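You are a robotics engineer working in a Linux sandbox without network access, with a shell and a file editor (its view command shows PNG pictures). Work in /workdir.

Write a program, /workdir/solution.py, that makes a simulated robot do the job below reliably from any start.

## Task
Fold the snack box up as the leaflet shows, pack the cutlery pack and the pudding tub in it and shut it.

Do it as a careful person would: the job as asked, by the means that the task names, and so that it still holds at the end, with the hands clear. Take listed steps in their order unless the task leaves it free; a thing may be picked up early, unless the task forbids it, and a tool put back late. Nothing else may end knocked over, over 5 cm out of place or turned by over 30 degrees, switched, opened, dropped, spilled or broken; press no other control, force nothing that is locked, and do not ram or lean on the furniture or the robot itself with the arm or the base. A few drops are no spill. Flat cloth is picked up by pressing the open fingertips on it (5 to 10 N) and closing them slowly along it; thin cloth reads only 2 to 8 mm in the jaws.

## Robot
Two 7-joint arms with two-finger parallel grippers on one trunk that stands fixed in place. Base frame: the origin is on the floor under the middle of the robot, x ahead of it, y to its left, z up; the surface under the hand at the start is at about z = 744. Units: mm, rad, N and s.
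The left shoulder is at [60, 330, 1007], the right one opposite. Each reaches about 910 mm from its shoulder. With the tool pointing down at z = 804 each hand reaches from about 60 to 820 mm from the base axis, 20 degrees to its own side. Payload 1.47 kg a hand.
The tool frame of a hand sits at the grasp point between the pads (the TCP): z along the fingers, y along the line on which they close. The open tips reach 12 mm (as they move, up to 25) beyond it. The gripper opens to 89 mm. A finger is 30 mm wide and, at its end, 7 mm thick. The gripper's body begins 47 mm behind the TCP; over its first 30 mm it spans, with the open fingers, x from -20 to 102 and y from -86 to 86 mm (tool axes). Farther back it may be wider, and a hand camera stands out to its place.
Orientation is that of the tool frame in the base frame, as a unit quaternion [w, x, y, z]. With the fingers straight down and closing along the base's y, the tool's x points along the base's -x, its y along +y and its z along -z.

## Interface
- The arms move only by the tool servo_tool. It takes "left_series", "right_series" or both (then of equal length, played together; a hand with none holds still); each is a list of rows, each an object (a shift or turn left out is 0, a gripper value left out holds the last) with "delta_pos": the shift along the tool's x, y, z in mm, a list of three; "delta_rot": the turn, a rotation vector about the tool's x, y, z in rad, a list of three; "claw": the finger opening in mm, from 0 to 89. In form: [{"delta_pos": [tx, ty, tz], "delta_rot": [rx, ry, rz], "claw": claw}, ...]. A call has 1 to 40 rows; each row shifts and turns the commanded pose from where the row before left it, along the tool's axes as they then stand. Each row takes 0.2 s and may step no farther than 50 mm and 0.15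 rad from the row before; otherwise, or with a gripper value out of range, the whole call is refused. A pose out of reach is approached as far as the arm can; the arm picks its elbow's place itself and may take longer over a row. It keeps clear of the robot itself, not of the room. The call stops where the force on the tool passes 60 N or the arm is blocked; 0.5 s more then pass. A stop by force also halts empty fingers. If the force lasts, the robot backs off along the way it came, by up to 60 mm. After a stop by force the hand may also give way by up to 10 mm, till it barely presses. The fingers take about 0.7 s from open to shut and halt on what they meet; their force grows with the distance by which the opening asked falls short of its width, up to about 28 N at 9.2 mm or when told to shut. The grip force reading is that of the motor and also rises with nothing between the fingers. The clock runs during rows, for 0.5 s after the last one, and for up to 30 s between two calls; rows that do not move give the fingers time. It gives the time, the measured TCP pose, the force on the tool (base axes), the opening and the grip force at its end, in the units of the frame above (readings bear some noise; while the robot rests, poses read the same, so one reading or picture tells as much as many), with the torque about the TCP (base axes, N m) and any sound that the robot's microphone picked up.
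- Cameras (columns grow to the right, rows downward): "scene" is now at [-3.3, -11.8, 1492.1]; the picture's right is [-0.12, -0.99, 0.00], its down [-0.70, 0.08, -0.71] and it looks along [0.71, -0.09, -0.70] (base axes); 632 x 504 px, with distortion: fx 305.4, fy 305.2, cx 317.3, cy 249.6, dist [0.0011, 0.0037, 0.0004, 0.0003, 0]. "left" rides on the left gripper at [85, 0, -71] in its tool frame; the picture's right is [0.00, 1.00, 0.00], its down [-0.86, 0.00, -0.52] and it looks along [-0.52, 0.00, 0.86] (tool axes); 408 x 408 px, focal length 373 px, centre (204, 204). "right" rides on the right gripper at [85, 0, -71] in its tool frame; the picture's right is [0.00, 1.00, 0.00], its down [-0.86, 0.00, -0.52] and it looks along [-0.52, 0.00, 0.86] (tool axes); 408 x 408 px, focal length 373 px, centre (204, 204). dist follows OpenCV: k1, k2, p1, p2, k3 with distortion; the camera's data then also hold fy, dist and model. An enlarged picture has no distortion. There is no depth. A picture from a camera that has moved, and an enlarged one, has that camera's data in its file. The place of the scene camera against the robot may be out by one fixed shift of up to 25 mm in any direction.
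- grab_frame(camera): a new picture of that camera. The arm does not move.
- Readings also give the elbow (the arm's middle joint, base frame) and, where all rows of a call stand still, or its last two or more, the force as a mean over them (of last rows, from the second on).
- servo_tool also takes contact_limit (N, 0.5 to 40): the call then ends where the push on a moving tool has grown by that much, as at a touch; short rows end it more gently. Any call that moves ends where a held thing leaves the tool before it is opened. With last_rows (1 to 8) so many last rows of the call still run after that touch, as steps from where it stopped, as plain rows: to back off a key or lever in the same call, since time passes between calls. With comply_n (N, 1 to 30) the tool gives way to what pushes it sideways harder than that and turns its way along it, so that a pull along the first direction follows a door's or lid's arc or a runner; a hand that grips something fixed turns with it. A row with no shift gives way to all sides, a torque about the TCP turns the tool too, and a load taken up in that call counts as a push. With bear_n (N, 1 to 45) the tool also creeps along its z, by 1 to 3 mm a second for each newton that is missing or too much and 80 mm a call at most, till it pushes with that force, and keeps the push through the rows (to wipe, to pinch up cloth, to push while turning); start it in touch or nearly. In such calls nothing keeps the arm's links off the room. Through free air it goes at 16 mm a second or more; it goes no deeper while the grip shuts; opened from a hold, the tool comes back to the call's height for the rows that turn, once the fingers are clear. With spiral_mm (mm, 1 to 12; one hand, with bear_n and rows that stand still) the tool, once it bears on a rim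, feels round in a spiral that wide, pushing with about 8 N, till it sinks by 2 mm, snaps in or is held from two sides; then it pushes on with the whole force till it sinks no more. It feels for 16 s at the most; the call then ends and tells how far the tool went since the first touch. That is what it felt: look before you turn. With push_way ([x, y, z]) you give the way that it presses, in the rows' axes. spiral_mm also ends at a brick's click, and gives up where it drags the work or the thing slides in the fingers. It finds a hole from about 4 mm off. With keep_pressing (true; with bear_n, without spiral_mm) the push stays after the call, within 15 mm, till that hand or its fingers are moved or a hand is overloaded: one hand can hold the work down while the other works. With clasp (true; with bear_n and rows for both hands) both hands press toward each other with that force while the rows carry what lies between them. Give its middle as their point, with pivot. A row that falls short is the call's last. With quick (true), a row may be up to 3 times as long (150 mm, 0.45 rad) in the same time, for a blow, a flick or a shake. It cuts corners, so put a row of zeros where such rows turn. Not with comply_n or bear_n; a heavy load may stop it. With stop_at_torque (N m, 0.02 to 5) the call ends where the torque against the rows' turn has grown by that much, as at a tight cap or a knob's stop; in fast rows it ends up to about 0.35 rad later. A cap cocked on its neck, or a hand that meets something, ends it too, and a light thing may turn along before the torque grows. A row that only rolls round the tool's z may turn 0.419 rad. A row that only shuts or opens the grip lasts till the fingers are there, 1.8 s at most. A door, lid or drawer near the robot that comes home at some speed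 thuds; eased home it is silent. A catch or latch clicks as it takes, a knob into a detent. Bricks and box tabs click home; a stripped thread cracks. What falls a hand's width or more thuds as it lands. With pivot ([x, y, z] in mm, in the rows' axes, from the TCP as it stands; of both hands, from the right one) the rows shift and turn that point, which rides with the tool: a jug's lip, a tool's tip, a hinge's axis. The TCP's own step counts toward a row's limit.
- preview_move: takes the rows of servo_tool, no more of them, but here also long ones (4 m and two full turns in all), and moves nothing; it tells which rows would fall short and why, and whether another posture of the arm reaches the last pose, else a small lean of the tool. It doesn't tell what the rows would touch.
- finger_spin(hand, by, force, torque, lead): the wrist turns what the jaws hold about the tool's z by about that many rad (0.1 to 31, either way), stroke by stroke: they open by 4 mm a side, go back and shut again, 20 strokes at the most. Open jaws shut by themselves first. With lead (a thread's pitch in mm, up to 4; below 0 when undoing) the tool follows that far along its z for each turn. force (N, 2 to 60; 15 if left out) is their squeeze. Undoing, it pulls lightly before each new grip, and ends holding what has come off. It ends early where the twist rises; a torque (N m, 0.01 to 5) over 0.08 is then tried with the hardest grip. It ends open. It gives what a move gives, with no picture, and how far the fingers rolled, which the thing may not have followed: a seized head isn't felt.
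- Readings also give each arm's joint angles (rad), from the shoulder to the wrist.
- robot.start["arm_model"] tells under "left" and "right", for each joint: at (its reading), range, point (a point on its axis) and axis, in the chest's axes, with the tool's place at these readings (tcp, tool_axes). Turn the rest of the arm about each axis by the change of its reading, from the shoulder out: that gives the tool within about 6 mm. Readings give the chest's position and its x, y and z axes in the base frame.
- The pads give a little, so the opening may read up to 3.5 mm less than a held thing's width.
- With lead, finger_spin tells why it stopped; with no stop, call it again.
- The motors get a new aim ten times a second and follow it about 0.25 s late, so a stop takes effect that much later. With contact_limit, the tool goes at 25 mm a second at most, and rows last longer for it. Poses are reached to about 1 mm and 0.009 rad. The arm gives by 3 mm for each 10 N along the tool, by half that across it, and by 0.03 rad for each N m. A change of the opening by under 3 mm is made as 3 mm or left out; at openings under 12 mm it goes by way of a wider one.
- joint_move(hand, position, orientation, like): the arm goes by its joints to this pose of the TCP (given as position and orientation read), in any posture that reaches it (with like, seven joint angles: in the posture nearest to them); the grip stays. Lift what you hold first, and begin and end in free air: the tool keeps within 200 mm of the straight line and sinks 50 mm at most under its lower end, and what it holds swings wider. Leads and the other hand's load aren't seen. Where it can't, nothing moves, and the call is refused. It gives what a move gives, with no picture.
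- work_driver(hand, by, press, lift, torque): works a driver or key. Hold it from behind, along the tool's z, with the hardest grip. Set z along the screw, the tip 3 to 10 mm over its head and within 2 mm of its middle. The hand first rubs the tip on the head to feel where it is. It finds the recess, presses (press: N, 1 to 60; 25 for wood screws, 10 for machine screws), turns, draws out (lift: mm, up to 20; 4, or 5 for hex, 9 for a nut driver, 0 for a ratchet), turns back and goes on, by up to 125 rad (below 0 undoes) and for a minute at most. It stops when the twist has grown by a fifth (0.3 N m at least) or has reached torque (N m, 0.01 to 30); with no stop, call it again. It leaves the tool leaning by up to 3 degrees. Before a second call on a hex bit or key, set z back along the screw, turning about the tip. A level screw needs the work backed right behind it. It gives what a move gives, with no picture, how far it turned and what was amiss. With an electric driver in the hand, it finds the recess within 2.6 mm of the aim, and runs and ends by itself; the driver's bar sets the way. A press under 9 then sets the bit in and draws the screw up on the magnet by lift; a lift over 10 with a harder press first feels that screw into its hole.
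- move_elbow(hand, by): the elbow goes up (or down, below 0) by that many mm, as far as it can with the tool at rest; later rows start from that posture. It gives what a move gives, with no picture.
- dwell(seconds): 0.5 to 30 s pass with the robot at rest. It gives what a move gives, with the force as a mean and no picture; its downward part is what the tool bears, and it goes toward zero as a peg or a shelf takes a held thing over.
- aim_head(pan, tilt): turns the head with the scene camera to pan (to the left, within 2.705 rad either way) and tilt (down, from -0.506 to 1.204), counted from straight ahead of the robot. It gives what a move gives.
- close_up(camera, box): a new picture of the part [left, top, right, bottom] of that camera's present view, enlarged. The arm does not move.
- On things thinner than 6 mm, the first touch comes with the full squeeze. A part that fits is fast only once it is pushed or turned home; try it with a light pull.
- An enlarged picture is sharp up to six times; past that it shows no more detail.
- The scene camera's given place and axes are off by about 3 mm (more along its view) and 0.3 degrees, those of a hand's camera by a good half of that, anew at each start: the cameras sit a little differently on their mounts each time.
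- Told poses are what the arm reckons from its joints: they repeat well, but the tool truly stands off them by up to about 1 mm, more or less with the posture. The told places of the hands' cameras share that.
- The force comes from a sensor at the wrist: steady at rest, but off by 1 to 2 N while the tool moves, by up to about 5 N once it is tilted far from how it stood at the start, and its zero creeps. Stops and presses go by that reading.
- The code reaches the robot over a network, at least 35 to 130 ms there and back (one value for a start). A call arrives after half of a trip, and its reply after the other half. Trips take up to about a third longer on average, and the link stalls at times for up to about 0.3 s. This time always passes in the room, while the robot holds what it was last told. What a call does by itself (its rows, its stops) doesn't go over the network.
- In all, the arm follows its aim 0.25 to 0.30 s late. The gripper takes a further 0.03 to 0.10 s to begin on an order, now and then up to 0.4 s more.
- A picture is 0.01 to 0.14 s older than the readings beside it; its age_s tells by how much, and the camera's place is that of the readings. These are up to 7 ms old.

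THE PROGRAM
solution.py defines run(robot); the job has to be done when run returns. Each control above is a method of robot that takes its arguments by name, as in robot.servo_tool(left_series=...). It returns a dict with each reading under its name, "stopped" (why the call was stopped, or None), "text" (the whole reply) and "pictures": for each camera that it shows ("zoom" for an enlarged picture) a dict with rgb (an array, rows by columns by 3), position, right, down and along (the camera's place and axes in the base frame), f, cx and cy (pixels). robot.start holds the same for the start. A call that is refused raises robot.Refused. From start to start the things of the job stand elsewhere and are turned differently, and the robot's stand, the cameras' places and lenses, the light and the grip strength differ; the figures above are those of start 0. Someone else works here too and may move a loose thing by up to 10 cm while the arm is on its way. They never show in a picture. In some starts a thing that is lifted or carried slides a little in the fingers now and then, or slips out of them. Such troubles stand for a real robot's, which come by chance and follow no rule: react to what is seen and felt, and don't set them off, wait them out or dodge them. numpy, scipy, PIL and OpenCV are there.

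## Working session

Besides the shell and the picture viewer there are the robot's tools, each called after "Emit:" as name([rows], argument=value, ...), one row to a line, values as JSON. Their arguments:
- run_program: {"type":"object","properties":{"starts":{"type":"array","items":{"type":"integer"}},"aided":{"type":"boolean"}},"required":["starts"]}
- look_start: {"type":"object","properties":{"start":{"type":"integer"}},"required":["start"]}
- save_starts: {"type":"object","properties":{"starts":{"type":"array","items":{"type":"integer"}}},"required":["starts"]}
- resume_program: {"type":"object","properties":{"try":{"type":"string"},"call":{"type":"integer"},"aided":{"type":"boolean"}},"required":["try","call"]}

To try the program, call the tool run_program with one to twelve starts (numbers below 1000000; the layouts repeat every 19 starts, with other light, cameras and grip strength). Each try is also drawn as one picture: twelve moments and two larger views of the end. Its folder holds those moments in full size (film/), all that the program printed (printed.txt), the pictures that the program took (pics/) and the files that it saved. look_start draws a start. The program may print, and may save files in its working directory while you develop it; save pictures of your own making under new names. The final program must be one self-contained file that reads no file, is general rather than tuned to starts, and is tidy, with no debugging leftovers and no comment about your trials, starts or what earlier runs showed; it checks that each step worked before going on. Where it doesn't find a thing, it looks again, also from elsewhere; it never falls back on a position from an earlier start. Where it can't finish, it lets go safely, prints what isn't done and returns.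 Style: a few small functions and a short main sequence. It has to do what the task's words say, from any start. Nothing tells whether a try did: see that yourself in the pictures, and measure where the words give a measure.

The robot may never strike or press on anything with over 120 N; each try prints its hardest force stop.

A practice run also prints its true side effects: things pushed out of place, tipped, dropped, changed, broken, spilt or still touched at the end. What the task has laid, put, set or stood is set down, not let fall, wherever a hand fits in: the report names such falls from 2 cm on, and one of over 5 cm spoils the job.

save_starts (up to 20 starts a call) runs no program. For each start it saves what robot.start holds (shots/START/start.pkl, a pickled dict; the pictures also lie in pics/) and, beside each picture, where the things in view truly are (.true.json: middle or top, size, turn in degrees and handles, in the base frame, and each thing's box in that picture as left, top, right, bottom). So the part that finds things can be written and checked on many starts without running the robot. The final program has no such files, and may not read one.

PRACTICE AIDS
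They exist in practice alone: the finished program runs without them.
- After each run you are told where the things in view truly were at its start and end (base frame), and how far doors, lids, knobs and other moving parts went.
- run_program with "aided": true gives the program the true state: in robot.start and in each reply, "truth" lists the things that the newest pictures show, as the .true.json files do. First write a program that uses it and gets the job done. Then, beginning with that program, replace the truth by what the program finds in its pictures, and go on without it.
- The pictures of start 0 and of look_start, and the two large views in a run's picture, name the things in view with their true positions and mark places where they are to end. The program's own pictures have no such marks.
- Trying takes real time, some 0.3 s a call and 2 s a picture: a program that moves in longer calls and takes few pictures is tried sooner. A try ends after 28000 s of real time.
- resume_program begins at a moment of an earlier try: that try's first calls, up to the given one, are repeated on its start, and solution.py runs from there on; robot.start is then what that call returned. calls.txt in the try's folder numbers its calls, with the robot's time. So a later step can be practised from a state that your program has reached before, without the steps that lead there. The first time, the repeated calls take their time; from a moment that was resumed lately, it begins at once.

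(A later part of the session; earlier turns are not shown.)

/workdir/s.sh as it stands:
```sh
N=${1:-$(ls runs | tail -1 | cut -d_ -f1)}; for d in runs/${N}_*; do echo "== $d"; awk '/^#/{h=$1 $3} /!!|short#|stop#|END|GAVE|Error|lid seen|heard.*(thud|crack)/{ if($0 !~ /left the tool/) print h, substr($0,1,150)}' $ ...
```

Emit:
run_program(starts=[0,6,8,28,11,12,13,15,16,17,18], aided=true)

```text
start 0: the program ran to its end; ended at 982 s after 440 calls; force stops 0; side effects: snack board was pushed out of place; picture: runs/115_start0/film.png
truly, at the start (base frame, mm): snack box middle [567.0, -161.0, 745.0], turned -94.0 degrees; cutlery pack middle [766.0, 165.0, 762.0], turned -161.0 degrees; snack box inside top [571.0, -162.0, 746.0], turned -94.0 degrees; pudding tub middle [685.0, 54.0, 772.0], turned 111.0 degrees; snack box left inner wall middle [582.0, 36.0, 745.0], turned to 0.0 degrees (shut 90.0, open 0.0); snack box left front ear middle [489.0, -31.0, 746.0], turned to -0.0 degrees (shut 90.0, open 0.0); snack box left wall top middle [580.0, 3.0, 745.0], turned to -0.1 degrees (shut 90.0, open 0.0); snack box front wall middle [478.0, -154.0, 746.0], turned to -0.0 degrees (shut 90.0, open 0.0); snack box left outer wall middle [577.0, -30.0, 745.0], turned to -0.0 degrees (shut 90.0, open 0.0); snack box right front ear middle [469.0, -279.0, 746.0], turned to -0.0 degrees (shut 90.0, open 0.0); snack box right outer wall middle [556.0, -293.0, 745.0], turned to 0.0 degrees (shut 90.0, open 0.0); snack box right wall top middle [554.0, -326.0, 746.0], turned to -0.0 degrees (shut 90.0, open 0.0); snack box left back ear middle [664.0, -44.0, 745.0], turned to 0.0 degrees (shut 90.0, open 0.0); snack box right inner wall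 middle [551.0, -359.0, 746.0], turned to -0.0 degrees (shut 90.0, open 0.0); white kitchen board middle [747.0, 115.0, 749.0], turned 111.0 degrees; snack box back wall middle [656.0, -168.0, 745.0], turned to 0.1 degrees (shut 90.0, open 0.0)
truly, at the end (base frame, mm): cutlery pack middle [567.0, -261.0, 755.0], turned 80.0 degrees; pudding tub middle [525.0, -251.0, 764.0], turned 140.0 degrees; snack box right wall top middle [511.0, -350.0, 807.0], turned to 89.8 degrees (shut 90.0, open 0.0); snack box left wall top middle [552.0, -156.0, 807.0], turned to 88.4 degrees (shut 90.0, open 0.0); white kitchen board middle [717.0, 65.0, 748.0], turned 123.0 degrees; snack box right outer wall middle [511.0, -352.0, 777.0], turned to 89.6 degrees (shut 90.0, open 0.0); snack box left outer wall middle [552.0, -154.0, 777.0], turned to 89.6 degrees (shut 90.0, open 0.0); snack box right inner wall middle [512.0, -347.0, 777.0], turned to 89.6 degrees (shut 90.0, open 0.0); snack box right lid wing middle [512.0, -341.0, 782.0], turned to 95.7 degrees (shut 90.0, open 0.0); snack box left inner wall middle [551.0, -159.0, 777.0], turned to 90.9 degrees (shut 90.0, open 0.0); snack box left lid wing middle [549.0, -164.0, 782.0], turned to 95.0 degrees (shut 90.0, open 0.0); snack box lid middle [532.0, -253.0, 805.0], turned to 91.0 degrees (shut 90.0, open 0.0); snack box front wall middle [474.0, -241.0, 776.0], turned to 89.4 degrees (shut 90.0, open 0.0); snack box tuck flap middle [476.0, -241.0, 775.0], turned to 88.6 degrees (shut 90.0, open 0.0); snack box back wall middle [588.0, -265.0, 776.0], turned to 91.0 degrees (shut 90.0, open 0.0); yellow teacloth middle [649.0, -842.0, 770.0], its own corners [[660.0, -813.0, 745.0], [729.0, -906.0, 745.0], [692.0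, -794.0, 745.0], [535.0, -826.0, 745.0]], 17% lying open
truly, parts that move: snack box left inner wall turns from 90 (shut) to 0 (open) degrees: 0 at the start, -2.8 to 105.8 on the way, 90.9 at the end; snack box left front ear turns from 90 (shut) to 0 (open) degrees: -0 at the start, -22.9 to 161.9 on the way, 89.5 at the end; snack box left wall top turns from 90 (shut) to 0 (open) degrees: -0.1 at the start, -3.1 to 103.5 on the way, 88.4 at the end; snack box front wall turns from 90 (shut) to 0 (open) degrees: -0 at the start, -0 to 147.5 on the way, 89.4 at the end; snack box left outer wall turns from 90 (shut) to 0 (open) degrees: -0 at the start, -6.8 to 90.6 on the way, 89.6 at the end; snack box right front ear turns from 90 (shut) to 0 (open) degrees: -0 at the start, -22.9 to 162.2 on the way, 90 at the end; snack box right outer wall turns from 90 (shut) to 0 (open) degrees: 0 at the start, 0 to 90.6 on the way, 89.6 at the end; snack box right wall top turns from 90 (shut) to 0 (open) degrees: -0 at the start, -0 to 103.2 on the way, 89.8 at the end

start 6: the program ran to its end; ended at 1131 s after 541 calls; force stops 0; side effects: none; picture: runs/115_start6/film.png
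truly, at the start (base frame, mm): snack box middle [428.0, -80.0, 743.0], turned -77.0 degrees; cutlery pack middle [473.0, 196.0, 760.0], turned 89.0 degrees; snack box inside top [432.0, -79.0, 744.0], turned -77.0 degrees; pudding tub middle [396.0, 310.0, 768.0], turned 1.0 degrees; snack box right outer wall middle [457.0, -209.0, 743.0], turned to 0.0 degrees (shut 90.0, open 0.0); snack box back wall middle [516.0, -61.0, 743.0], turned to 0.0 degrees (shut 90.0, open 0.0); snack box front wall middle [341.0, -100.0, 743.0], turned to -0.0 degrees (shut 90.0, open 0.0); snack box right back ear middle [541.0, -182.0, 743.0], turned to 0.0 degrees (shut 90.0, open 0.0); snack box right wall top middle [465.0, -242.0, 743.0], turned to -0.0 degrees (shut 90.0, open 0.0); snack box right front ear middle [370.0, -221.0, 743.0], turned to -0.0 degrees (shut 90.0, open 0.0); white kitchen board middle [432.0, 230.0, 747.0], turned 1.0 degrees; snack box right inner wall middle [472.0, -274.0, 743.0], turned to -0.0 degrees (shut 90.0, open 0.0); snack box left inner wall middle [385.0, 113.0, 743.0], turned to -0.0 degrees (shut 90.0, open 0.0); snack box lid middle [602.0, -41.0, 743.0], turned to -0.0 degrees (shut 90.0, open 0.0); snack box left outer wall middle [399.0, 48.0, 743.0], turned to 0.0 degrees (shut 90.0, open 0.0); snack box left wall top middle [392.0, 81.0, 743.0], turned to -0.0 degrees (shut 90.0, open 0.0)
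truly, at the end (base frame, mm): snack box middle [510.0, -171.0, 743.0], turned -98.0 degrees; cutlery pack middle [547.0, -175.0, 752.0], turned 85.0 degrees; pudding tub middle [503.0, -169.0, 762.0], turned -97.0 degrees; snack box left wall top middle [523.0, -73.0, 805.0], turned to 88.6 degrees (shut 90.0, open 0.0); snack box right wall top middle [497.0, -269.0, 805.0], turned to 89.4 degrees (shut 90.0, open 0.0); white kitchen board middle [414.0, 241.0, 746.0], turned 26.0 degrees; snack box left outer wall middle [524.0, -71.0, 774.0], turned to 89.6 degrees (shut 90.0, open 0.0); snack box right outer wall middle [496.0, -271.0, 774.0], turned to 89.6 degrees (shut 90.0, open 0.0); snack box left inner wall middle [523.0, -76.0, 774.0], turned to 90.7 degrees (shut 90.0, open 0.0); snack box right inner wall middle [497.0, -266.0, 774.0], turned to 90.0 degrees (shut 90.0, open 0.0); snack box left lid wing middle [522.0, -81.0, 779.0], turned to 95.8 degrees (shut 90.0, open 0.0); snack box right lid wing middle [497.0, -260.0, 779.0], turned to 95.3 degrees (shut 90.0, open 0.0); snack box lid middle [510.0, -171.0, 803.0], turned to 91.0 degrees (shut 90.0, open 0.0); snack box front wall middle [452.0, -163.0, 773.0], turned to 89.4 degrees (shut 90.0, open 0.0); snack box tuck flap middle [454.0, -163.0, 773.0], turned to 88.6 degrees (shut 90.0, open 0.0); leaflet middle [837.0, 23.0, 874.0], turned -78.0 degrees
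truly, parts that move: snack box right outer wall turns from 90 (shut) to 0 (open) degrees: 0 at the start, 0 to 90.6 on the way, 89.6 at the end; snack box back wall turns from 90 (shut) to 0 (open) degrees: 0 at the start, -0.1 to 91.7 on the way, 91 at the end; snack box front wall turns from 90 (shut) to 0 (open) degrees: -0 at the start, -0 to 148.3 on the way, 89.4 at the end; snack box right back ear turns from 90 (shut) to 0 (open) degrees: 0 at the start, -1.3 to 150.6 on the way, 89.5 at the end; snack box right wall top turns from 90 (shut) to 0 (open) degrees: -0 at the start, -0 to 102.4 on the way, 89.4 at the end; snack box right front ear turns from 90 (shut) to 0 (open) degrees: -0 at the start, -25.4 to 159.6 on the way, 89.9 at the end; snack box right inner wall turns from 90 (shut) to 0 (open) degrees: -0 at the start, -0 to 106.9 on the way, 90 at the end; snack box left inner wall turns from 90 (shut) to 0 (open) degrees: -0 at the start, -0.3 to 107 on the way, 90.7 at the end
Trying to raise the front wall: the left hand fell short.

start 8: the program ran to its end; ended at 1048 s after 460 calls; force stops 0; side effects: none; picture: runs/115_start8/film.png
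truly, at the start (base frame, mm): snack box middle [562.0, -78.0, 740.0], turned -115.0 degrees; cutlery pack middle [658.0, 341.0, 755.0], turned -62.0 degrees; snack box inside top [565.0, -79.0, 741.0], turned -115.0 degrees; pudding tub middle [780.0, 278.0, 765.0], turned -150.0 degrees; snack box right front ear middle [430.0, -154.0, 740.0], turned to -0.0 degrees (shut 90.0, open 0.0); snack box right outer wall middle [507.0, -198.0, 740.0], turned to -0.0 degrees (shut 90.0, open 0.0); snack box right wall top middle [493.0, -228.0, 740.0], turned to -0.0 degrees (shut 90.0, open 0.0); snack box right inner wall middle [480.0, -258.0, 740.0], turned to -0.0 degrees (shut 90.0, open 0.0); snack box front wall middle [481.0, -41.0, 740.0], turned to 0.0 degrees (shut 90.0, open 0.0); snack box right back ear middle [590.0, -227.0, 740.0], turned to 0.0 degrees (shut 90.0, open 0.0); snack box left front ear middle [533.0, 72.0, 740.0], turned to -0.0 degrees (shut 90.0, open 0.0); snack box back wall middle [643.0, -115.0, 740.0], turned to -0.0 degrees (shut 90.0, open 0.0); white kitchen board middle [710.0, 330.0, 743.0], turned -150.0 degrees; snack box left inner wall middle [644.0, 103.0, 740.0], turned to 0.0 degrees (shut 90.0, open 0.0); snack box right lid wing middle [677.0, -257.0, 740.0], turned to 0.0 degrees (shut 90.0, open 0.0); snack box left wall top middle [630.0, 73.0, 740.0], turned to 0.0 degrees (shut 90.0, open 0.0)
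truly, at the end (base frame, mm): snack box middle [568.0, -158.0, 740.0], turned -93.0 degrees; cutlery pack middle [605.0, -160.0, 749.0], turned -90.0 degrees; pudding tub middle [546.0, -156.0, 759.0], turned -149.0 degrees; snack box left wall top middle [573.0, -59.0, 802.0], turned to 88.8 degrees (shut 90.0, open 0.0); snack box right wall top middle [563.0, -256.0, 802.0], turned to 88.3 degrees (shut 90.0, open 0.0); snack box left outer wall middle [573.0, -57.0, 771.0], turned to 89.6 degrees (shut 90.0, open 0.0); snack box right outer wall middle [563.0, -259.0, 771.0], turned to 89.6 degrees (shut 90.0, open 0.0); snack box left inner wall middle [573.0, -62.0, 772.0], turned to 90.6 degrees (shut 90.0, open 0.0); snack box left lid wing middle [572.0, -67.0, 777.0], turned to 95.0 degrees (shut 90.0, open 0.0); snack box right inner wall middle [563.0, -253.0, 772.0], turned to 91.0 degrees (shut 90.0, open 0.0); snack box right lid wing middle [563.0, -248.0, 777.0], turned to 94.5 degrees (shut 90.0, open 0.0); white kitchen board middle [710.0, 330.0, 743.0], turned -150.0 degrees; snack box lid middle [568.0, -158.0, 800.0], turned to 91.0 degrees (shut 90.0, open 0.0); snack box front wall middle [509.0, -155.0, 771.0], turned to 89.4 degrees (shut 90.0, open 0.0); snack box tuck flap middle [511.0, -155.0, 770.0], turned to 88.6 degrees (shut 90.0, open 0.0); snack box back wall middle [626.0, -161.0, 771.0], turned to 91.0 degrees (shut 90.0, open 0.0)
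truly, parts that move: snack box right front ear turns from 90 (shut) to 0 (open) degrees: -0 at the start, -20.4 to 159.4 on the way, 90 at the end; snack box right outer wall turns from 90 (shut) to 0 (open) degrees: -0 at the start, -0 to 90.6 on the way, 89.6 at the end; snack box right wall top turns from 90 (shut) to 0 (open) degrees: -0 at the start, -0 to 103.4 on the way, 88.3 at the end; snack box right inner wall turns from 90 (shut) to 0 (open) degrees: -0 at the start, -0 to 105.4 on the way, 91 at the end; snack box front wall turns from 90 (shut) to 0 (open) degrees: 0 at the start, 0 to 146.6 on the way, 89.4 at the end; snack box right back ear turns from 90 (shut) to 0 (open) degrees: 0 at the start, -1.3 to 154.3 on the way, 89.9 at the end; snack box left front ear turns from 90 (shut) to 0 (open) degrees: -0 at the start, -20.4 to 161 on the way, 89.5 at the end; snack box back wall turns from 90 (shut) to 0 (open) degrees: -0 at the start, -0 to 94 on the way, 91 at the end
Trying to pack the pudding tub: the pudding tub is caught on the way in.

start 28: the program ran to its end; ended at 1093 s after 481 calls; force stops 0; side effects: none; picture: runs/115_start28/film.png
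truly, at the start (base frame, mm): snack box middle [439.0, -170.0, 742.0], turned -31.0 degrees; cutlery pack middle [537.0, 278.0, 758.0], turned 154.0 degrees; snack box inside top [441.0, -166.0, 743.0], turned -31.0 degrees; pudding tub middle [401.0, 256.0, 767.0], turned 66.0 degrees; snack box left lid wing middle [431.0, 44.0, 742.0], turned to 0.0 degrees (shut 90.0, open 0.0); white kitchen board middle [489.0, 255.0, 745.0], turned 66.0 degrees; snack box tuck flap middle [574.0, 56.0, 742.0], turned to -0.0 degrees (shut 90.0, open 0.0); snack box lid middle [530.0, -17.0, 742.0], turned to 0.0 degrees (shut 90.0, open 0.0); snack box left back ear middle [377.0, -31.0, 742.0], turned to 0.0 degrees (shut 90.0, open 0.0); snack box left outer wall middle [326.0, -102.0, 742.0], turned to -0.0 degrees (shut 90.0, open 0.0); snack box left wall top middle [297.0, -85.0, 742.0], turned to -0.0 degrees (shut 90.0, open 0.0); snack box left front ear middle [287.0, -182.0, 742.0], turned to -0.0 degrees (shut 90.0, open 0.0); snack box back wall middle [485.0, -93.0, 742.0], turned to -0.0 degrees (shut 90.0, open 0.0); snack box left inner wall middle [269.0, -69.0, 742.0], turned to -0.0 degrees (shut 90.0, open 0.0); snack box front wall middle [393.0, -247.0, 742.0], turned to 0.0 degrees (shut 90.0, open 0.0); snack box right lid wing middle [630.0, -75.0, 742.0], turned to 0.0 degrees (shut 90.0, open 0.0)
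truly, at the end (base frame, mm): snack box middle [516.0, -176.0, 742.0], turned -100.0 degrees; cutlery pack middle [553.0, -183.0, 752.0], turned 82.0 degrees; pudding tub middle [509.0, -176.0, 761.0], turned -51.0 degrees; snack box right wall top middle [498.0, -273.0, 804.0], turned to 89.1 degrees (shut 90.0, open 0.0); snack box left wall top middle [533.0, -79.0, 804.0], turned to 88.6 degrees (shut 90.0, open 0.0); white kitchen board middle [489.0, 255.0, 745.0], turned 66.0 degrees; snack box right outer wall middle [498.0, -275.0, 773.0], turned to 89.6 degrees (shut 90.0, open 0.0); snack box left outer wall middle [534.0, -77.0, 773.0], turned to 89.6 degrees (shut 90.0, open 0.0); snack box right inner wall middle [499.0, -270.0, 774.0], turned to 90.2 degrees (shut 90.0, open 0.0); snack box right lid wing middle [499.0, -266.0, 779.0], turned to 93.5 degrees (shut 90.0, open 0.0); snack box left inner wall middle [533.0, -82.0, 774.0], turned to 90.7 degrees (shut 90.0, open 0.0); snack box left lid wing middle [531.0, -87.0, 779.0], turned to 95.2 degrees (shut 90.0, open 0.0); snack box lid middle [516.0, -176.0, 802.0], turned to 90.9 degrees (shut 90.0, open 0.0); snack box front wall middle [458.0, -166.0, 773.0], turned to 89.3 degrees (shut 90.0, open 0.0); snack box tuck flap middle [460.0, -166.0, 772.0], turned to 88.7 degrees (shut 90.0, open 0.0); leaflet middle [842.0, -14.0, 874.0], turned -86.0 degrees
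truly, parts that move: snack box left lid wing turns from 90 (shut) to 0 (open) degrees: 0 at the start, -0.1 to 159.6 on the way, 95.2 at the end; snack box tuck flap turns from 90 (shut) to 0 (open) degrees: -0 at the start, -1.7 to 115.3 on the way, 88.7 at the end; snack box lid turns from 90 (shut) to 0 (open) degrees: 0 at the start, -2.1 to 90.9 on the way, 90.9 at the end; snack box left back ear turns from 90 (shut) to 0 (open) degrees: 0 at the start, -6.4 to 150.7 on the way, 89.5 at the end; snack box left outer wall turns from 90 (shut) to 0 (open) degrees: -0 at the start, -1.3 to 90.5 on the way, 89.6 at the end; snack box left wall top turns from 90 (shut) to 0 (open) degrees: -0 at the start, -0.4 to 103.6 on the way, 88.6 at the end; snack box left front ear turns from 90 (shut) to 0 (open) degrees: -0 at the start, -18.3 to 162.1 on the way, 89.5 at the end; snack box back wall turns from 90 (shut) to 0 (open) degrees: -0 at the start, -0 to 91.8 on the way, 91.1 at the end
Trying to raise the back wall: the right hand fell short.

start 11: the program ran to its end; ended at 962 s after 425 calls; force stops 0; side effects: none; picture: runs/115_start11/film.png
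truly, at the start (base frame, mm): snack box middle [315.0, -558.0, 750.0], turned -83.0 degrees; cutlery pack middle [599.0, -169.0, 765.0], turned 78.0 degrees; pudding tub middle [544.0, -43.0, 775.0], turned -10.0 degrees; white kitchen board middle [565.0, -128.0, 753.0], turned -10.0 degrees; snack box right front ear middle [243.0, -692.0, 750.0], turned to -0.0 degrees (shut 90.0, open 0.0); snack box front wall middle [226.0, -569.0, 750.0], turned to 0.0 degrees (shut 90.0, open 0.0); snack box right outer wall middle [332.0, -689.0, 750.0], turned to -0.0 degrees (shut 90.0, open 0.0); snack box right wall top middle [336.0, -722.0, 750.0], turned to -0.0 degrees (shut 90.0, open 0.0); snack box right inner wall middle [340.0, -754.0, 750.0], turned to 0.0 degrees (shut 90.0, open 0.0); snack box left inner wall middle [290.0, -361.0, 750.0], turned to 0.0 degrees (shut 90.0, open 0.0); snack box left lid wing middle [478.0, -420.0, 750.0], turned to 0.0 degrees (shut 90.0, open 0.0); snack box right back ear middle [418.0, -670.0, 750.0], turned to 0.0 degrees (shut 90.0, open 0.0); snack box left back ear middle [386.0, -423.0, 750.0], turned to 0.0 degrees (shut 90.0, open 0.0); snack box left wall top middle [294.0, -394.0, 750.0], turned to 0.0 degrees (shut 90.0, open 0.0)
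truly, at the end (base frame, mm): snack box middle [394.0, -345.0, 750.0], turned -92.0 degrees; cutlery pack middle [432.0, -346.0, 759.0], turned 90.0 degrees; pudding tub middle [389.0, -344.0, 769.0], turned 26.0 degrees; snack box right wall top middle [391.0, -444.0, 812.0], turned to 89.2 degrees (shut 90.0, open 0.0); snack box left wall top middle [398.0, -246.0, 812.0], turned to 88.6 degrees (shut 90.0, open 0.0); snack box right outer wall middle [391.0, -446.0, 781.0], turned to 89.6 degrees (shut 90.0, open 0.0); snack box right inner wall middle [391.0, -441.0, 781.0], turned to 90.2 degrees (shut 90.0, open 0.0); snack box right lid wing middle [391.0, -435.0, 786.0], turned to 96.0 degrees (shut 90.0, open 0.0); snack box left outer wall middle [398.0, -244.0, 781.0], turned to 89.6 degrees (shut 90.0, open 0.0); snack box left lid wing middle [397.0, -254.0, 786.0], turned to 94.7 degrees (shut 90.0, open 0.0); white kitchen board middle [565.0, -127.0, 753.0], turned -10.0 degrees; leaflet middle [707.0, -647.0, 881.0], turned -104.0 degrees; snack box lid middle [394.0, -345.0, 810.0], turned to 91.0 degrees (shut 90.0, open 0.0); snack box back wall middle [452.0, -347.0, 781.0], turned to 91.0 degrees (shut 90.0, open 0.0); snack box tuck flap middle [337.0, -343.0, 780.0], turned to 88.6 degrees (shut 90.0, open 0.0); snack box front wall middle [335.0, -343.0, 780.0], turned to 89.4 degrees (shut 90.0, open 0.0)
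truly, parts that move: snack box right front ear turns from 90 (shut) to 0 (open) degrees: -0 at the start, -11.2 to 160.7 on the way, 89.8 at the end; snack box front wall turns from 90 (shut) to 0 (open) degrees: 0 at the start, 0 to 143.4 on the way, 89.4 at the end; snack box right outer wall turns from 90 (shut) to 0 (open) degrees: -0 at the start, -2 to 90.6 on the way, 89.6 at the end; snack box right wall top turns from 90 (shut) to 0 (open) degrees: -0 at the start, -0.2 to 103.2 on the way, 89.2 at the end; snack box right inner wall turns from 90 (shut) to 0 (open) degrees: 0 at the start, -0.1 to 106 on the way, 90.2 at the end; snack box left inner wall turns from 90 (shut) to 0 (open) degrees: 0 at the start, -0.1 to 105.9 on the way, 90.7 at the end; snack box left lid wing turns from 90 (shut) to 0 (open) degrees: 0 at the start, -20 to 158.8 on the way, 94.7 at the end; snack box right back ear turns from 90 (shut) to 0 (open) degrees: 0 at the start, -1.3 to 152.4 on the way, 89.5 at the end

start 12: the program ran to its end; ended at 1100 s after 465 calls; force stops 0; side effects: none; picture: runs/115_start12/film.png
truly, at the start (base frame, mm): snack box middle [617.0, -158.0, 746.0], turned -179.0 degrees; cutlery pack middle [749.0, 197.0, 762.0], turned -130.0 degrees; snack box inside top [617.0, -162.0, 747.0], turned -179.0 degrees; pudding tub middle [736.0, 60.0, 771.0], turned 142.0 degrees; snack box right inner wall middle [419.0, -161.0, 746.0], turned to -0.0 degrees (shut 90.0, open 0.0); snack box right wall top middle [451.0, -160.0, 746.0], turned to -0.0 degrees (shut 90.0, open 0.0); snack box right outer wall middle [485.0, -160.0, 746.0], turned to -0.0 degrees (shut 90.0, open 0.0); snack box right back ear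 middle [493.0, -248.0, 746.0], turned to 0.0 degrees (shut 90.0, open 0.0); snack box right lid wing middle [503.0, -339.0, 746.0], turned to 0.0 degrees (shut 90.0, open 0.0); snack box right front ear middle [491.0, -72.0, 746.0], turned to -0.0 degrees (shut 90.0, open 0.0); snack box back wall middle [618.0, -248.0, 746.0], turned to -0.0 degrees (shut 90.0, open 0.0); snack box lid middle [619.0, -336.0, 746.0], turned to 0.0 degrees (shut 90.0, open 0.0); snack box front wall middle [616.0, -69.0, 746.0], turned to 0.0 degrees (shut 90.0, open 0.0); snack box tuck flap middle [620.0, -421.0, 746.0], turned to -0.0 degrees (shut 90.0, open 0.0); snack box left back ear middle [742.0, -245.0, 746.0], turned to 0.0 degrees (shut 90.0, open 0.0)
truly, at the end (base frame, mm): snack box middle [539.0, -189.0, 746.0], turned -100.0 degrees; cutlery pack middle [575.0, -195.0, 756.0], turned 82.0 degrees; pudding tub middle [534.0, -187.0, 765.0], turned 155.0 degrees; snack box right wall top middle [523.0, -286.0, 808.0], turned to 88.8 degrees (shut 90.0, open 0.0); snack box left wall top middle [556.0, -92.0, 808.0], turned to 88.3 degrees (shut 90.0, open 0.0); snack box right outer wall middle [522.0, -289.0, 778.0], turned to 89.6 degrees (shut 90.0, open 0.0); snack box left outer wall middle [556.0, -89.0, 778.0], turned to 89.6 degrees (shut 90.0, open 0.0); snack box right inner wall middle [523.0, -284.0, 778.0], turned to 90.6 degrees (shut 90.0, open 0.0); snack box right lid wing middle [524.0, -278.0, 783.0], turned to 94.9 degrees (shut 90.0, open 0.0); snack box left inner wall middle [555.0, -95.0, 778.0], turned to 91.0 degrees (shut 90.0, open 0.0); snack box left lid wing middle [554.0, -100.0, 783.0], turned to 94.6 degrees (shut 90.0, open 0.0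); white kitchen board middle [759.0, 144.0, 749.0], turned 142.0 degrees; snack box lid middle [539.0, -189.0, 806.0], turned to 90.9 degrees (shut 90.0, open 0.0); snack box front wall middle [481.0, -179.0, 777.0], turned to 89.3 degrees (shut 90.0, open 0.0); snack box tuck flap middle [483.0, -180.0, 776.0], turned to 88.7 degrees (shut 90.0, open 0.0); snack box back wall middle [596.0, -199.0, 777.0], turned to 91.1 degrees (shut 90.0, open 0.0)
truly, parts that move: snack box right inner wall turns from 90 (shut) to 0 (open) degrees: -0 at the start, -0 to 95.6 on the way, 90.6 at the end; snack box right wall top turns from 90 (shut) to 0 (open) degrees: -0 at the start, -0 to 102.6 on the way, 88.8 at the end; snack box right outer wall turns from 90 (shut) to 0 (open) degrees: -0 at the start, -0 to 90.7 on the way, 89.6 at the end; snack box right back ear turns from 90 (shut) to 0 (open) degrees: 0 at the start, -1.3 to 151.5 on the way, 89.5 at the end; snack box right lid wing turns from 90 (shut) to 0 (open) degrees: 0 at the start, 0 to 159 on the way, 94.9 at the end; snack box right front ear turns from 90 (shut) to 0 (open) degrees: -0 at the start, -8.5 to 164.2 on the way, 90 at the end; snack box back wall turns from 90 (shut) to 0 (open) degrees: -0 at the start, -0 to 93 on the way, 91.1 at the end; snack box lid turns from 90 (shut) to 0 (open) degrees: 0 at the start, -1.9 to 90.9 on the way, 90.9 at the end
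Trying to find the table's height: it found no way there; nothing moved.

start 13: the program ran to its end; ended at 112 s after 76 calls; force stops 0; side effects: none; picture: runs/115_start13/film.png
truly, at the start (base frame, mm): snack box middle [571.0, -302.0, 734.0], turned -168.0 degrees; cutlery pack middle [478.0, 179.0, 750.0], turned -108.0 degrees; snack box inside top [572.0, -306.0, 735.0], turned -168.0 degrees; pudding tub middle [518.0, 48.0, 759.0], turned 164.0 degrees; white kitchen board middle [507.0, 134.0, 737.0], turned 164.0 degrees; snack box right inner wall middle [377.0, -342.0, 734.0], turned to -0.0 degrees (shut 90.0, open 0.0); snack box right wall top middle [409.0, -335.0, 734.0], turned to -0.0 degrees (shut 90.0, open 0.0); snack box right front ear middle [432.0, -241.0, 734.0], turned to -0.0 degrees (shut 90.0, open 0.0); snack box right outer wall middle [442.0, -329.0, 734.0], turned to -0.0 degrees (shut 90.0, open 0.0); snack box right back ear middle [467.0, -413.0, 734.0], turned to 0.0 degrees (shut 90.0, open 0.0); snack box front wall middle [553.0, -215.0, 734.0], turned to 0.0 degrees (shut 90.0, open 0.0); snack box right lid wing middle [494.0, -501.0, 734.0], turned to 0.0 degrees (shut 90.0, open 0.0); snack box back wall middle [589.0, -390.0, 734.0], turned to -0.0 degrees (shut 90.0, open 0.0)
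truly, at the end (base frame, mm): snack box middle [571.0, -302.0, 734.0], turned -168.0 degrees; cutlery pack middle [478.0, 179.0, 750.0], turned -108.0 degrees; snack box inside top [572.0, -306.0, 735.0], turned -168.0 degrees; pudding tub middle [518.0, 48.0, 759.0], turned 164.0 degrees; snack box right back ear middle [467.0, -413.0, 735.0], turned to 0.0 degrees (shut 90.0, open 0.0); white kitchen board middle [507.0, 134.0, 737.0], turned 164.0 degrees; snack box right lid wing middle [494.0, -501.0, 734.0], turned to 0.0 degrees (shut 90.0, open 0.0); snack box right inner wall middle [377.0, -342.0, 734.0], turned to 0.0 degrees (shut 90.0, open 0.0); snack box right wall top middle [409.0, -335.0, 734.0], turned to -0.0 degrees (shut 90.0, open 0.0); snack box right outer wall middle [442.0, -329.0, 734.0], turned to -0.0 degrees (shut 90.0, open 0.0); snack box back wall middle [589.0, -390.0, 734.0], turned to -0.0 degrees (shut 90.0, open 0.0); snack box lid middle [607.0, -477.0, 734.0], turned to -0.0 degrees (shut 90.0, open 0.0); snack box right front ear middle [432.0, -241.0, 735.0], turned to 0.0 degrees (shut 90.0, open 0.0); snack box tuck flap middle [624.0, -560.0, 734.0], turned to -0.0 degrees (shut 90.0, open 0.0); snack box front wall middle [553.0, -215.0, 735.0], turned to 0.0 degrees (shut 90.0, open 0.0); snack box left lid wing middle [721.0, -455.0, 734.0], turned to 0.0 degrees (shut 90.0, open 0.0)
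truly, parts that move: snack box right inner wall turns from 90 (shut) to 0 (open) degrees: -0 at the start, -0 to -0 on the way, 0 at the end; snack box right wall top turns from 90 (shut) to 0 (open) degrees: -0 at the start, -0 to -0 on the way, -0 at the end; snack box right front ear turns from 90 (shut) to 0 (open) degrees: -0 at the start, -0 to -0 on the way, 0 at the end; snack box right outer wall turns from 90 (shut) to 0 (open) degrees: -0 at the start, -0 to -0 on the way, -0 at the end; snack box right back ear turns from 90 (shut) to 0 (open) degrees: 0 at the start, 0 to 0 on the way, 0 at the end; snack box front wall turns from 90 (shut) to 0 (open) degrees: 0 at the start, 0 to 0 on the way, 0 at the end; snack box right lid wing turns from 90 (shut) to 0 (open) degrees: 0 at the start, 0 to 0 on the way, 0 at the end; snack box back wall turns from 90 (shut) to 0 (open) degrees: -0 at the start, -0 to -0 on the way, -0 at the end
Trying to raise the front wall: it found no way there; nothing moved.
Trying to raise the front wall: it found no way there; nothing moved.
Trying to raise the front wall: it found no way there; nothing moved.

start 15: the program ran to its end; ended at 1054 s after 489 calls; force stops 0; side effects: none; picture: runs/115_start15/film.png
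truly, at the start (base frame, mm): snack box middle [568.0, -64.0, 751.0], turned -82.0 degrees; cutlery pack middle [631.0, 383.0, 766.0], turned -27.0 degrees; snack box inside top [572.0, -63.0, 752.0], turned -82.0 degrees; pudding tub middle [767.0, 402.0, 776.0], turned -115.0 degrees; snack box front wall middle [479.0, -76.0, 751.0], turned to 0.0 degrees (shut 90.0, open 0.0); snack box left front ear middle [464.0, 48.0, 751.0], turned to -0.0 degrees (shut 90.0, open 0.0); white kitchen board middle [679.0, 405.0, 754.0], turned -115.0 degrees; snack box right front ear middle [497.0, -199.0, 751.0], turned to -0.0 degrees (shut 90.0, open 0.0); snack box left outer wall middle [550.0, 67.0, 751.0], turned to -0.0 degrees (shut 90.0, open 0.0); snack box left wall top middle [545.0, 100.0, 751.0], turned to 0.0 degrees (shut 90.0, open 0.0); snack box left inner wall middle [541.0, 133.0, 751.0], turned to 0.0 degrees (shut 90.0, open 0.0); snack box right outer wall middle [586.0, -194.0, 751.0], turned to 0.0 degrees (shut 90.0, open 0.0); snack box back wall middle [656.0, -51.0, 751.0], turned to -0.0 degrees (shut 90.0, open 0.0); snack box right wall top middle [590.0, -227.0, 751.0], turned to 0.0 degrees (shut 90.0, open 0.0); snack box left back ear middle [638.0, 72.0, 751.0], turned to 0.0 degrees (shut 90.0, open 0.0); snack box right inner wall middle [595.0, -260.0, 751.0], turned to 0.0 degrees (shut 90.0, open 0.0)
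truly, at the end (base frame, mm): cutlery pack middle [641.0, -117.0, 760.0], turned -92.0 degrees; pudding tub middle [600.0, -114.0, 770.0], turned -126.0 degrees; snack box right wall top middle [598.0, -214.0, 813.0], turned to 88.5 degrees (shut 90.0, open 0.0); snack box left wall top middle [614.0, -17.0, 813.0], turned to 89.1 degrees (shut 90.0, open 0.0); snack box right outer wall middle [598.0, -217.0, 782.0], turned to 89.6 degrees (shut 90.0, open 0.0); snack box left outer wall middle [614.0, -15.0, 782.0], turned to 89.6 degrees (shut 90.0, open 0.0); snack box right inner wall middle [599.0, -211.0, 782.0], turned to 90.8 degrees (shut 90.0, open 0.0); snack box right lid wing middle [598.0, -206.0, 787.0], turned to 95.4 degrees (shut 90.0, open 0.0); snack box left inner wall middle [614.0, -20.0, 782.0], turned to 90.6 degrees (shut 90.0, open 0.0); snack box left lid wing middle [613.0, -26.0, 787.0], turned to 94.8 degrees (shut 90.0, open 0.0); white kitchen board middle [679.0, 405.0, 754.0], turned -115.0 degrees; snack box lid middle [606.0, -116.0, 811.0], turned to 91.0 degrees (shut 90.0, open 0.0); snack box front wall middle [548.0, -111.0, 781.0], turned to 89.4 degrees (shut 90.0, open 0.0); snack box tuck flap middle [550.0, -111.0, 781.0], turned to 88.6 degrees (shut 90.0, open 0.0); snack box back wall middle [664.0, -121.0, 782.0], turned to 91.0 degrees (shut 90.0, open 0.0)
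truly, parts that move: snack box front wall turns from 90 (shut) to 0 (open) degrees: 0 at the start, 0 to 147.9 on the way, 89.4 at the end; snack box left front ear turns from 90 (shut) to 0 (open) degrees: -0 at the start, -24.2 to 158.8 on the way, 89.5 at the end; snack box right front ear turns from 90 (shut) to 0 (open) degrees: -0 at the start, -24.2 to 160.5 on the way, 89.5 at the end; snack box left outer wall turns from 90 (shut) to 0 (open) degrees: -0 at the start, -2.8 to 90.5 on the way, 89.6 at the end; snack box left wall top turns from 90 (shut) to 0 (open) degrees: 0 at the start, -0.3 to 103.6 on the way, 89.1 at the end; snack box left inner wall turns from 90 (shut) to 0 (open) degrees: 0 at the start, -0.3 to 106.1 on the way, 90.6 at the end; snack box right outer wall turns from 90 (shut) to 0 (open) degrees: 0 at the start, 0 to 90.6 on the way, 89.6 at the end; snack box back wall turns from 90 (shut) to 0 (open) degrees: -0 at the start, -0 to 92.1 on the way, 91 at the end
Trying to pack the cutlery pack: the cutlery pack is not in the jaws.

start 16: the program ran to its end; ended at 1115 s after 489 calls; force stops 0; side effects: none; picture: runs/115_start16/film.png
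truly, at the start (base frame, mm): snack box middle [620.0, -347.0, 744.0], turned -43.0 degrees; cutlery pack middle [705.0, 94.0, 760.0], turned -96.0 degrees; snack box inside top [623.0, -344.0, 745.0], turned -43.0 degrees; pudding tub middle [771.0, -26.0, 769.0], turned 176.0 degrees; snack box left front ear middle [469.0, -327.0, 744.0], turned to -0.0 degrees (shut 90.0, open 0.0); snack box left outer wall middle [523.0, -258.0, 744.0], turned to -0.0 degrees (shut 90.0, open 0.0); snack box left wall top middle [498.0, -235.0, 744.0], turned to -0.0 degrees (shut 90.0, open 0.0); snack box left inner wall middle [474.0, -213.0, 744.0], turned to -0.0 degrees (shut 90.0, open 0.0); snack box front wall middle [559.0, -413.0, 744.0], turned to 0.0 degrees (shut 90.0, open 0.0); snack box left back ear middle [588.0, -198.0, 744.0], turned to 0.0 degrees (shut 90.0, open 0.0); snack box back wall middle [681.0, -281.0, 744.0], turned to -0.0 degrees (shut 90.0, open 0.0); snack box right front ear middle [652.0, -496.0, 744.0], turned to -0.0 degrees (shut 90.0, open 0.0); snack box left lid wing middle [656.0, -137.0, 744.0], turned to 0.0 degrees (shut 90.0, open 0.0); snack box right outer wall middle [717.0, -437.0, 744.0], turned to -0.0 degrees (shut 90.0, open 0.0); snack box lid middle [740.0, -216.0, 744.0], turned to 0.0 degrees (shut 90.0, open 0.0); snack box right wall top middle [741.0, -459.0, 744.0], turned to -0.0 degrees (shut 90.0, open 0.0)
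truly, at the end (base frame, mm): pudding tub middle [575.0, -252.0, 763.0], turned -167.0 degrees; snack box right wall top middle [565.0, -351.0, 806.0], turned to 88.3 degrees (shut 90.0, open 0.0); snack box left wall top middle [596.0, -156.0, 806.0], turned to 88.6 degrees (shut 90.0, open 0.0); white kitchen board middle [742.0, 56.0, 747.0], turned 176.0 degrees; snack box right outer wall middle [564.0, -353.0, 775.0], turned to 89.6 degrees (shut 90.0, open 0.0); snack box left outer wall middle [597.0, -154.0, 775.0], turned to 89.6 degrees (shut 90.0, open 0.0); snack box right inner wall middle [565.0, -348.0, 776.0], turned to 91.1 degrees (shut 90.0, open 0.0); snack box right lid wing middle [565.0, -342.0, 781.0], turned to 95.9 degrees (shut 90.0, open 0.0); snack box left lid wing middle [594.0, -164.0, 781.0], turned to 94.8 degrees (shut 90.0, open 0.0); snack box lid middle [581.0, -254.0, 804.0], turned to 91.0 degrees (shut 90.0, open 0.0); snack box front wall middle [522.0, -244.0, 775.0], turned to 89.4 degrees (shut 90.0, open 0.0); snack box tuck flap middle [524.0, -245.0, 774.0], turned to 88.5 degrees (shut 90.0, open 0.0); snack box back wall middle [638.0, -263.0, 775.0], turned to 91.0 degrees (shut 90.0, open 0.0)
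truly, parts that move: snack box left front ear turns from 90 (shut) to 0 (open) degrees: -0 at the start, -9.1 to 158.9 on the way, 89.5 at the end; snack box left outer wall turns from 90 (shut) to 0 (open) degrees: -0 at the start, -3 to 90.5 on the way, 89.6 at the end; snack box left wall top turns from 90 (shut) to 0 (open) degrees: -0 at the start, -0.4 to 103.3 on the way, 88.6 at the end; snack box left inner wall turns from 90 (shut) to 0 (open) degrees: -0 at the start, -0.2 to 106.3 on the way, 90.7 at the end; snack box front wall turns from 90 (shut) to 0 (open) degrees: 0 at the start, 0 to 142.4 on the way, 89.4 at the end; snack box left back ear turns from 90 (shut) to 0 (open) degrees: 0 at the start, -10.3 to 155.3 on the way, 89.5 at the end; snack box back wall turns from 90 (shut) to 0 (open) degrees: -0 at the start, -0 to 92.6 on the way, 91 at the end; snack box right front ear turns from 90 (shut) to 0 (open) degrees: -0 at the start, -9.1 to 160.5 on the way, 89.5 at the end
Trying to raise the back wall: the right hand fell short.
Trying to raise the back wall: the right hand fell short.
Trying to lock the right wall: the right hand fell short.

start 17: the program ran to its end; ended at 987 s after 435 calls; force stops 0; side effects: none; picture: runs/115_start17/film.png
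truly, at the start (base frame, mm): snack box middle [595.0, -288.0, 747.0], turned -127.0 degrees; cutlery pack middle [758.0, 41.0, 762.0], turned 59.0 degrees; snack box inside top [598.0, -291.0, 748.0], turned -127.0 degrees; pudding tub middle [747.0, 178.0, 772.0], turned -29.0 degrees; snack box right front ear middle [450.0, -335.0, 747.0], turned to -0.0 degrees (shut 90.0, open 0.0); snack box right outer wall middle [516.0, -394.0, 747.0], turned to -0.0 degrees (shut 90.0, open 0.0); snack box right wall top middle [496.0, -421.0, 747.0], turned to 0.0 degrees (shut 90.0, open 0.0); snack box right inner wall middle [476.0, -447.0, 747.0], turned to 0.0 degrees (shut 90.0, open 0.0); snack box front wall middle [523.0, -235.0, 747.0], turned to 0.0 degrees (shut 90.0, open 0.0); snack box right back ear middle [591.0, -440.0, 747.0], turned to 0.0 degrees (shut 90.0, open 0.0); snack box back wall middle [666.0, -342.0, 747.0], turned to -0.0 degrees (shut 90.0, open 0.0); snack box left front ear middle [598.0, -136.0, 747.0], turned to -0.0 degrees (shut 90.0, open 0.0); snack box right lid wing middle [669.0, -488.0, 747.0], turned to 0.0 degrees (shut 90.0, open 0.0); snack box left outer wall middle [673.0, -182.0, 747.0], turned to -0.0 degrees (shut 90.0, open 0.0)
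truly, at the end (base frame, mm): cutlery pack middle [578.0, -273.0, 756.0], turned -95.0 degrees; pudding tub middle [523.0, -261.0, 766.0], turned -20.0 degrees; snack box right wall top middle [531.0, -363.0, 809.0], turned to 89.4 degrees (shut 90.0, open 0.0); snack box left wall top middle [554.0, -167.0, 809.0], turned to 88.8 degrees (shut 90.0, open 0.0); snack box right outer wall middle [531.0, -365.0, 778.0], turned to 89.6 degrees (shut 90.0, open 0.0); snack box left outer wall middle [555.0, -164.0, 778.0], turned to 89.6 degrees (shut 90.0, open 0.0); snack box right inner wall middle [532.0, -360.0, 778.0], turned to 89.9 degrees (shut 90.0, open 0.0); snack box right lid wing middle [532.0, -354.0, 783.0], turned to 95.3 degrees (shut 90.0, open 0.0); snack box left lid wing middle [553.0, -175.0, 783.0], turned to 94.7 degrees (shut 90.0, open 0.0); white kitchen board middle [745.0, 88.0, 750.0], turned -27.0 degrees; snack box lid middle [543.0, -265.0, 807.0], turned to 91.0 degrees (shut 90.0, open 0.0); snack box front wall middle [484.0, -258.0, 777.0], turned to 89.4 degrees (shut 90.0, open 0.0); snack box tuck flap middle [486.0, -258.0, 777.0], turned to 88.6 degrees (shut 90.0, open 0.0); snack box back wall middle [600.0, -271.0, 778.0], turned to 91.0 degrees (shut 90.0, open 0.0)
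truly, parts that move: snack box right front ear turns from 90 (shut) to 0 (open) degrees: -0 at the start, -16.3 to 155.5 on the way, 89.5 at the end; snack box right outer wall turns from 90 (shut) to 0 (open) degrees: -0 at the start, -0 to 90.5 on the way, 89.6 at the end; snack box right wall top turns from 90 (shut) to 0 (open) degrees: 0 at the start, 0 to 103.7 on the way, 89.4 at the end; snack box right inner wall turns from 90 (shut) to 0 (open) degrees: 0 at the start, 0 to 106.8 on the way, 89.9 at the end; snack box front wall turns from 90 (shut) to 0 (open) degrees: 0 at the start, 0 to 145.2 on the way, 89.4 at the end; snack box right back ear turns from 90 (shut) to 0 (open) degrees: 0 at the start, -1.3 to 155.1 on the way, 89.5 at the end; snack box back wall turns from 90 (shut) to 0 (open) degrees: -0 at the start, -0 to 91.7 on the way, 91 at the end; snack box left front ear turns from 90 (shut) to 0 (open) degrees: -0 at the start, -16.3 to 161.9 on the way, 89.5 at the end

start 18: the program ran to its end; ended at 1085 s after 505 calls; force stops 0; side effects: none; picture: runs/115_start18/film.png
truly, at the start (base frame, mm): snack box middle [558.0, -193.0, 742.0], turned -101.0 degrees; cutlery pack middle [705.0, 44.0, 759.0], turned -7.0 degrees; snack box inside top [562.0, -194.0, 743.0], turned -101.0 degrees; pudding tub middle [826.0, 109.0, 768.0], turned -95.0 degrees; snack box right front ear middle [448.0, -298.0, 742.0], turned to -0.0 degrees (shut 90.0, open 0.0); snack box front wall middle [470.0, -176.0, 742.0], turned to -0.0 degrees (shut 90.0, open 0.0); snack box right outer wall middle [533.0, -322.0, 742.0], turned to 0.0 degrees (shut 90.0, open 0.0); snack box right wall top middle [527.0, -355.0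, 742.0], turned to -0.0 degrees (shut 90.0, open 0.0); snack box right inner wall middle [520.0, -387.0, 742.0], turned to -0.0 degrees (shut 90.0, open 0.0); snack box left front ear middle [495.0, -54.0, 742.0], turned to 0.0 degrees (shut 90.0, open 0.0); snack box right back ear middle [621.0, -332.0, 742.0], turned to 0.0 degrees (shut 90.0, open 0.0); snack box back wall middle [646.0, -210.0, 742.0], turned to 0.0 degrees (shut 90.0, open 0.0); snack box left inner wall middle [595.0, 2.0, 742.0], turned to -0.1 degrees (shut 90.0, open 0.0); snack box left outer wall middle [583.0, -63.0, 742.0], turned to 0.1 degrees (shut 90.0, open 0.0); snack box left wall top middle [589.0, -31.0, 742.0], turned to -0.2 degrees (shut 90.0, open 0.0); snack box left back ear middle [668.0, -87.0, 742.0], turned to 0.0 degrees (shut 90.0, open 0.0)
truly, at the end (base frame, mm): snack box middle [524.0, -253.0, 742.0], turned -99.0 degrees; cutlery pack middle [556.0, -253.0, 751.0], turned -99.0 degrees; pudding tub middle [514.0, -251.0, 761.0], turned -90.0 degrees; snack box right wall top middle [509.0, -350.0, 804.0], turned to 88.7 degrees (shut 90.0, open 0.0); snack box left wall top middle [540.0, -155.0, 804.0], turned to 88.4 degrees (shut 90.0, open 0.0); snack box right outer wall middle [509.0, -352.0, 773.0], turned to 89.6 degrees (shut 90.0, open 0.0); snack box right inner wall middle [510.0, -347.0, 774.0], turned to 90.6 degrees (shut 90.0, open 0.0); snack box right lid wing middle [510.0, -342.0, 779.0], turned to 94.7 degrees (shut 90.0, open 0.0); snack box left outer wall middle [540.0, -153.0, 773.0], turned to 89.6 degrees (shut 90.0, open 0.0); snack box left lid wing middle [538.0, -162.0, 779.0], turned to 93.2 degrees (shut 90.0, open 0.0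); white kitchen board middle [742.0, 83.0, 745.0], turned -96.0 degrees; snack box lid middle [524.0, -253.0, 802.0], turned to 91.0 degrees (shut 90.0, open 0.0); snack box front wall middle [466.0, -243.0, 773.0], turned to 89.3 degrees (shut 90.0, open 0.0); snack box tuck flap middle [468.0, -244.0, 772.0], turned to 88.6 degrees (shut 90.0, open 0.0); snack box back wall middle [582.0, -262.0, 773.0], turned to 91.0 degrees (shut 90.0, open 0.0)
truly, parts that move: snack box right front ear turns from 90 (shut) to 0 (open) degrees: -0 at the start, -4.3 to 159.8 on the way, 89.5 at the end; snack box front wall turns from 90 (shut) to 0 (open) degrees: -0 at the start, -0 to 139.8 on the way, 89.3 at the end; snack box right outer wall turns from 90 (shut) to 0 (open) degrees: 0 at the start, -0.6 to 90.6 on the way, 89.6 at the end; snack box right wall top turns from 90 (shut) to 0 (open) degrees: -0 at the start, -0.1 to 103.7 on the way, 88.7 at the end; snack box right inner wall turns from 90 (shut) to 0 (open) degrees: -0 at the start, -0 to 106.8 on the way, 90.6 at the end; snack box left front ear turns from 90 (shut) to 0 (open) degrees: 0 at the start, -4.3 to 159.7 on the way, 89.6 at the end; snack box right back ear turns from 90 (shut) to 0 (open) degrees: 0 at the start, -1.3 to 155.1 on the way, 89.5 at the end; snack box back wall turns from 90 (shut) to 0 (open) degrees: 0 at the start, 0 to 93.9 on the way, 91 at the end
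Trying to pack the cutlery pack: the cutlery pack slipped out.
Trying to pack the cutlery pack: the cutlery pack slipped out.
```

```bash
cd /workdir && cp -r src src115 && sh s.sh 115; head -30 runs/115_start13/log.txt; tail -8 runs/115_start13/calls.txt | cut -c1-250
```

```text
== runs/115_start0
#392[18]   lid seen 90 91.0
#392[18] END #440 t=982
== runs/115_start11
#379[18]   lid seen 86.125 91.0
#379[18] END #425 t=962
== runs/115_start12
#5[1] !! it found no way there; nothing moved.
#421[18]   lid seen 90 90.9
#421[18] END #465 t=1100
== runs/115_start13
#17[3] !! it found no way there; nothing moved.
#17[3] !! it found no way there; nothing moved.
#17[3] !! it found no way there; nothing moved.
#17[3] GAVE UP
== runs/115_start15
#263[12] !! the cutlery pack is not in the jaws.
#440[18]   lid seen 87.125 91.0
#440[18] END #489 t=1054
== runs/115_start16
#114[6]   short#130 fold_back_wall+9 [141. 156. 179.] [191. 126. 189.] [-0.7  1.4  0.7  0.4  0.4  2.  -1.3] [ 310. -490. 1031.] [ 0. -0. -0.] t: 261.8
#114[6] !! the right hand fell short.
#114[6]   short#132 attempt+10 [253. 139. 217.] [193. 125. 189.] [-0.7  1.3  0.7  0.4  0.4  2.  -1.3] [ 308. -492. 1034.] [-0.  0. -1.] t: 263.7
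#114[6]   short#149 fold_back_wall+9 [141. 159. 177.] [190. 133. 186.] [-0.7  1.4  0.7  0.4  0.4  2.  -1.3] [ 314. -485. 1022.] [-0.  0. -1.] t: 293.6
#114[6] !! the right hand fell short.
#114[6]   short#151 attempt+10 [254. 146. 213.] [192. 132. 187.] [-0.7  1.4  0.7  0.4  0.4  2.  -1.3] [ 312. -488. 1026.] [-0.  0. -1.] t: 295.5
#235[10]   short#239 straighten_back_wall+8 [135. 129. 189.] [207. 123. 213.] [-0.7  1.3  0.7  0.4  0.3  1.9 -1.5] [ 310. -486. 1047.] [-1.  0. -1.] t: 576.0
#235[10] !! the right hand fell short.
#235[10]   short#241 attempt+10 [267. 130. 250.] [209. 122. 214.] [-0.7  1.3  0.7  0.4  0.3  1.9 -1.5] [ 306. -490. 1053.] [-1.  0. -1.] t: 578.1
#441[18]   lid seen 90 91.0
#441[18] END #489 t=1115
== runs/115_start17
#390[18]   lid seen 90 91.0
#390[18] END #435 t=987
== runs/115_start18
#287[12] !! the cutlery pack slipped out.
#287[12] !! the cutlery pack slipped out.
#458[18]   lid seen 102.0 91.0
#458[18] END #505 t=1085
== runs/115_start28
#108[6]   short#129 fold_back_wall+17 [283.  34. 224.] [283.  60. 226.] [ 0.7 -0.2 -1.1  2.1  0.   1.3 -0.2] [  58. -392. 1298.] [1. 0. 0.] t: 300.9
#108[6] !! the right hand fell short.
#438[18]   lid seen 90 90.9
#438[18] END #481 t=1093
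== runs/115_start6
#17[3]   short#56 fold_front_wall+9 [ 78. -43.  38.] [ 77. -86.  61.] [ 0.9  0.   0.4  2.7  1.7 -0.2 -0.5] [  74.  277. 1300.] [-1. -1.  0.] t: 106.2
#17[3] !! the left hand fell short.
#495[18]   lid seen 90 91.0
#495[18] END #541 t=1131
== runs/115_start8
#314[14] !! the pudding tub is caught on the way in.
#414[18]   lid seen 90 91.0
#414[18] END #460 t=1048
#0 t=0 [0] find the blank
#5 t=8 [1] find the table's height
#17 t=36 [2] -
#17 t=36 [3] raise the front wall
  box 569 -303 -168.1 err -1.8 -0.9 0.5 z-1.2
  route to [ 418. -280. -100.] 65 [131.  70.] 0
!! it found no way there; nothing moved.
  box 570 -303 -168.1 err -1.6 -0.5 0.7 z-1.2
  box 569 -303 -168.1 err -1.8 -0.9 0.5 z-1.2
  route to [ 418. -280. -100.] 65 [131.  70.] 0
!! it found no way there; nothing moved.
  box 570 -303 -168.1 err -1.4 -0.5 0.7 z-1.2
  route to [ 418. -280. -100.] 65 [131.  70.] 0
!! it found no way there; nothing moved.
GAVE UP
66 100.1 s servo_tool
67 102.5 s servo_tool
68 104.2 s servo_tool
69 106.2 s servo_tool
70 108.8 s servo_tool
71 109.9 s joint_move
72 111.5 s servo_tool
73 112.3 s joint_move
```

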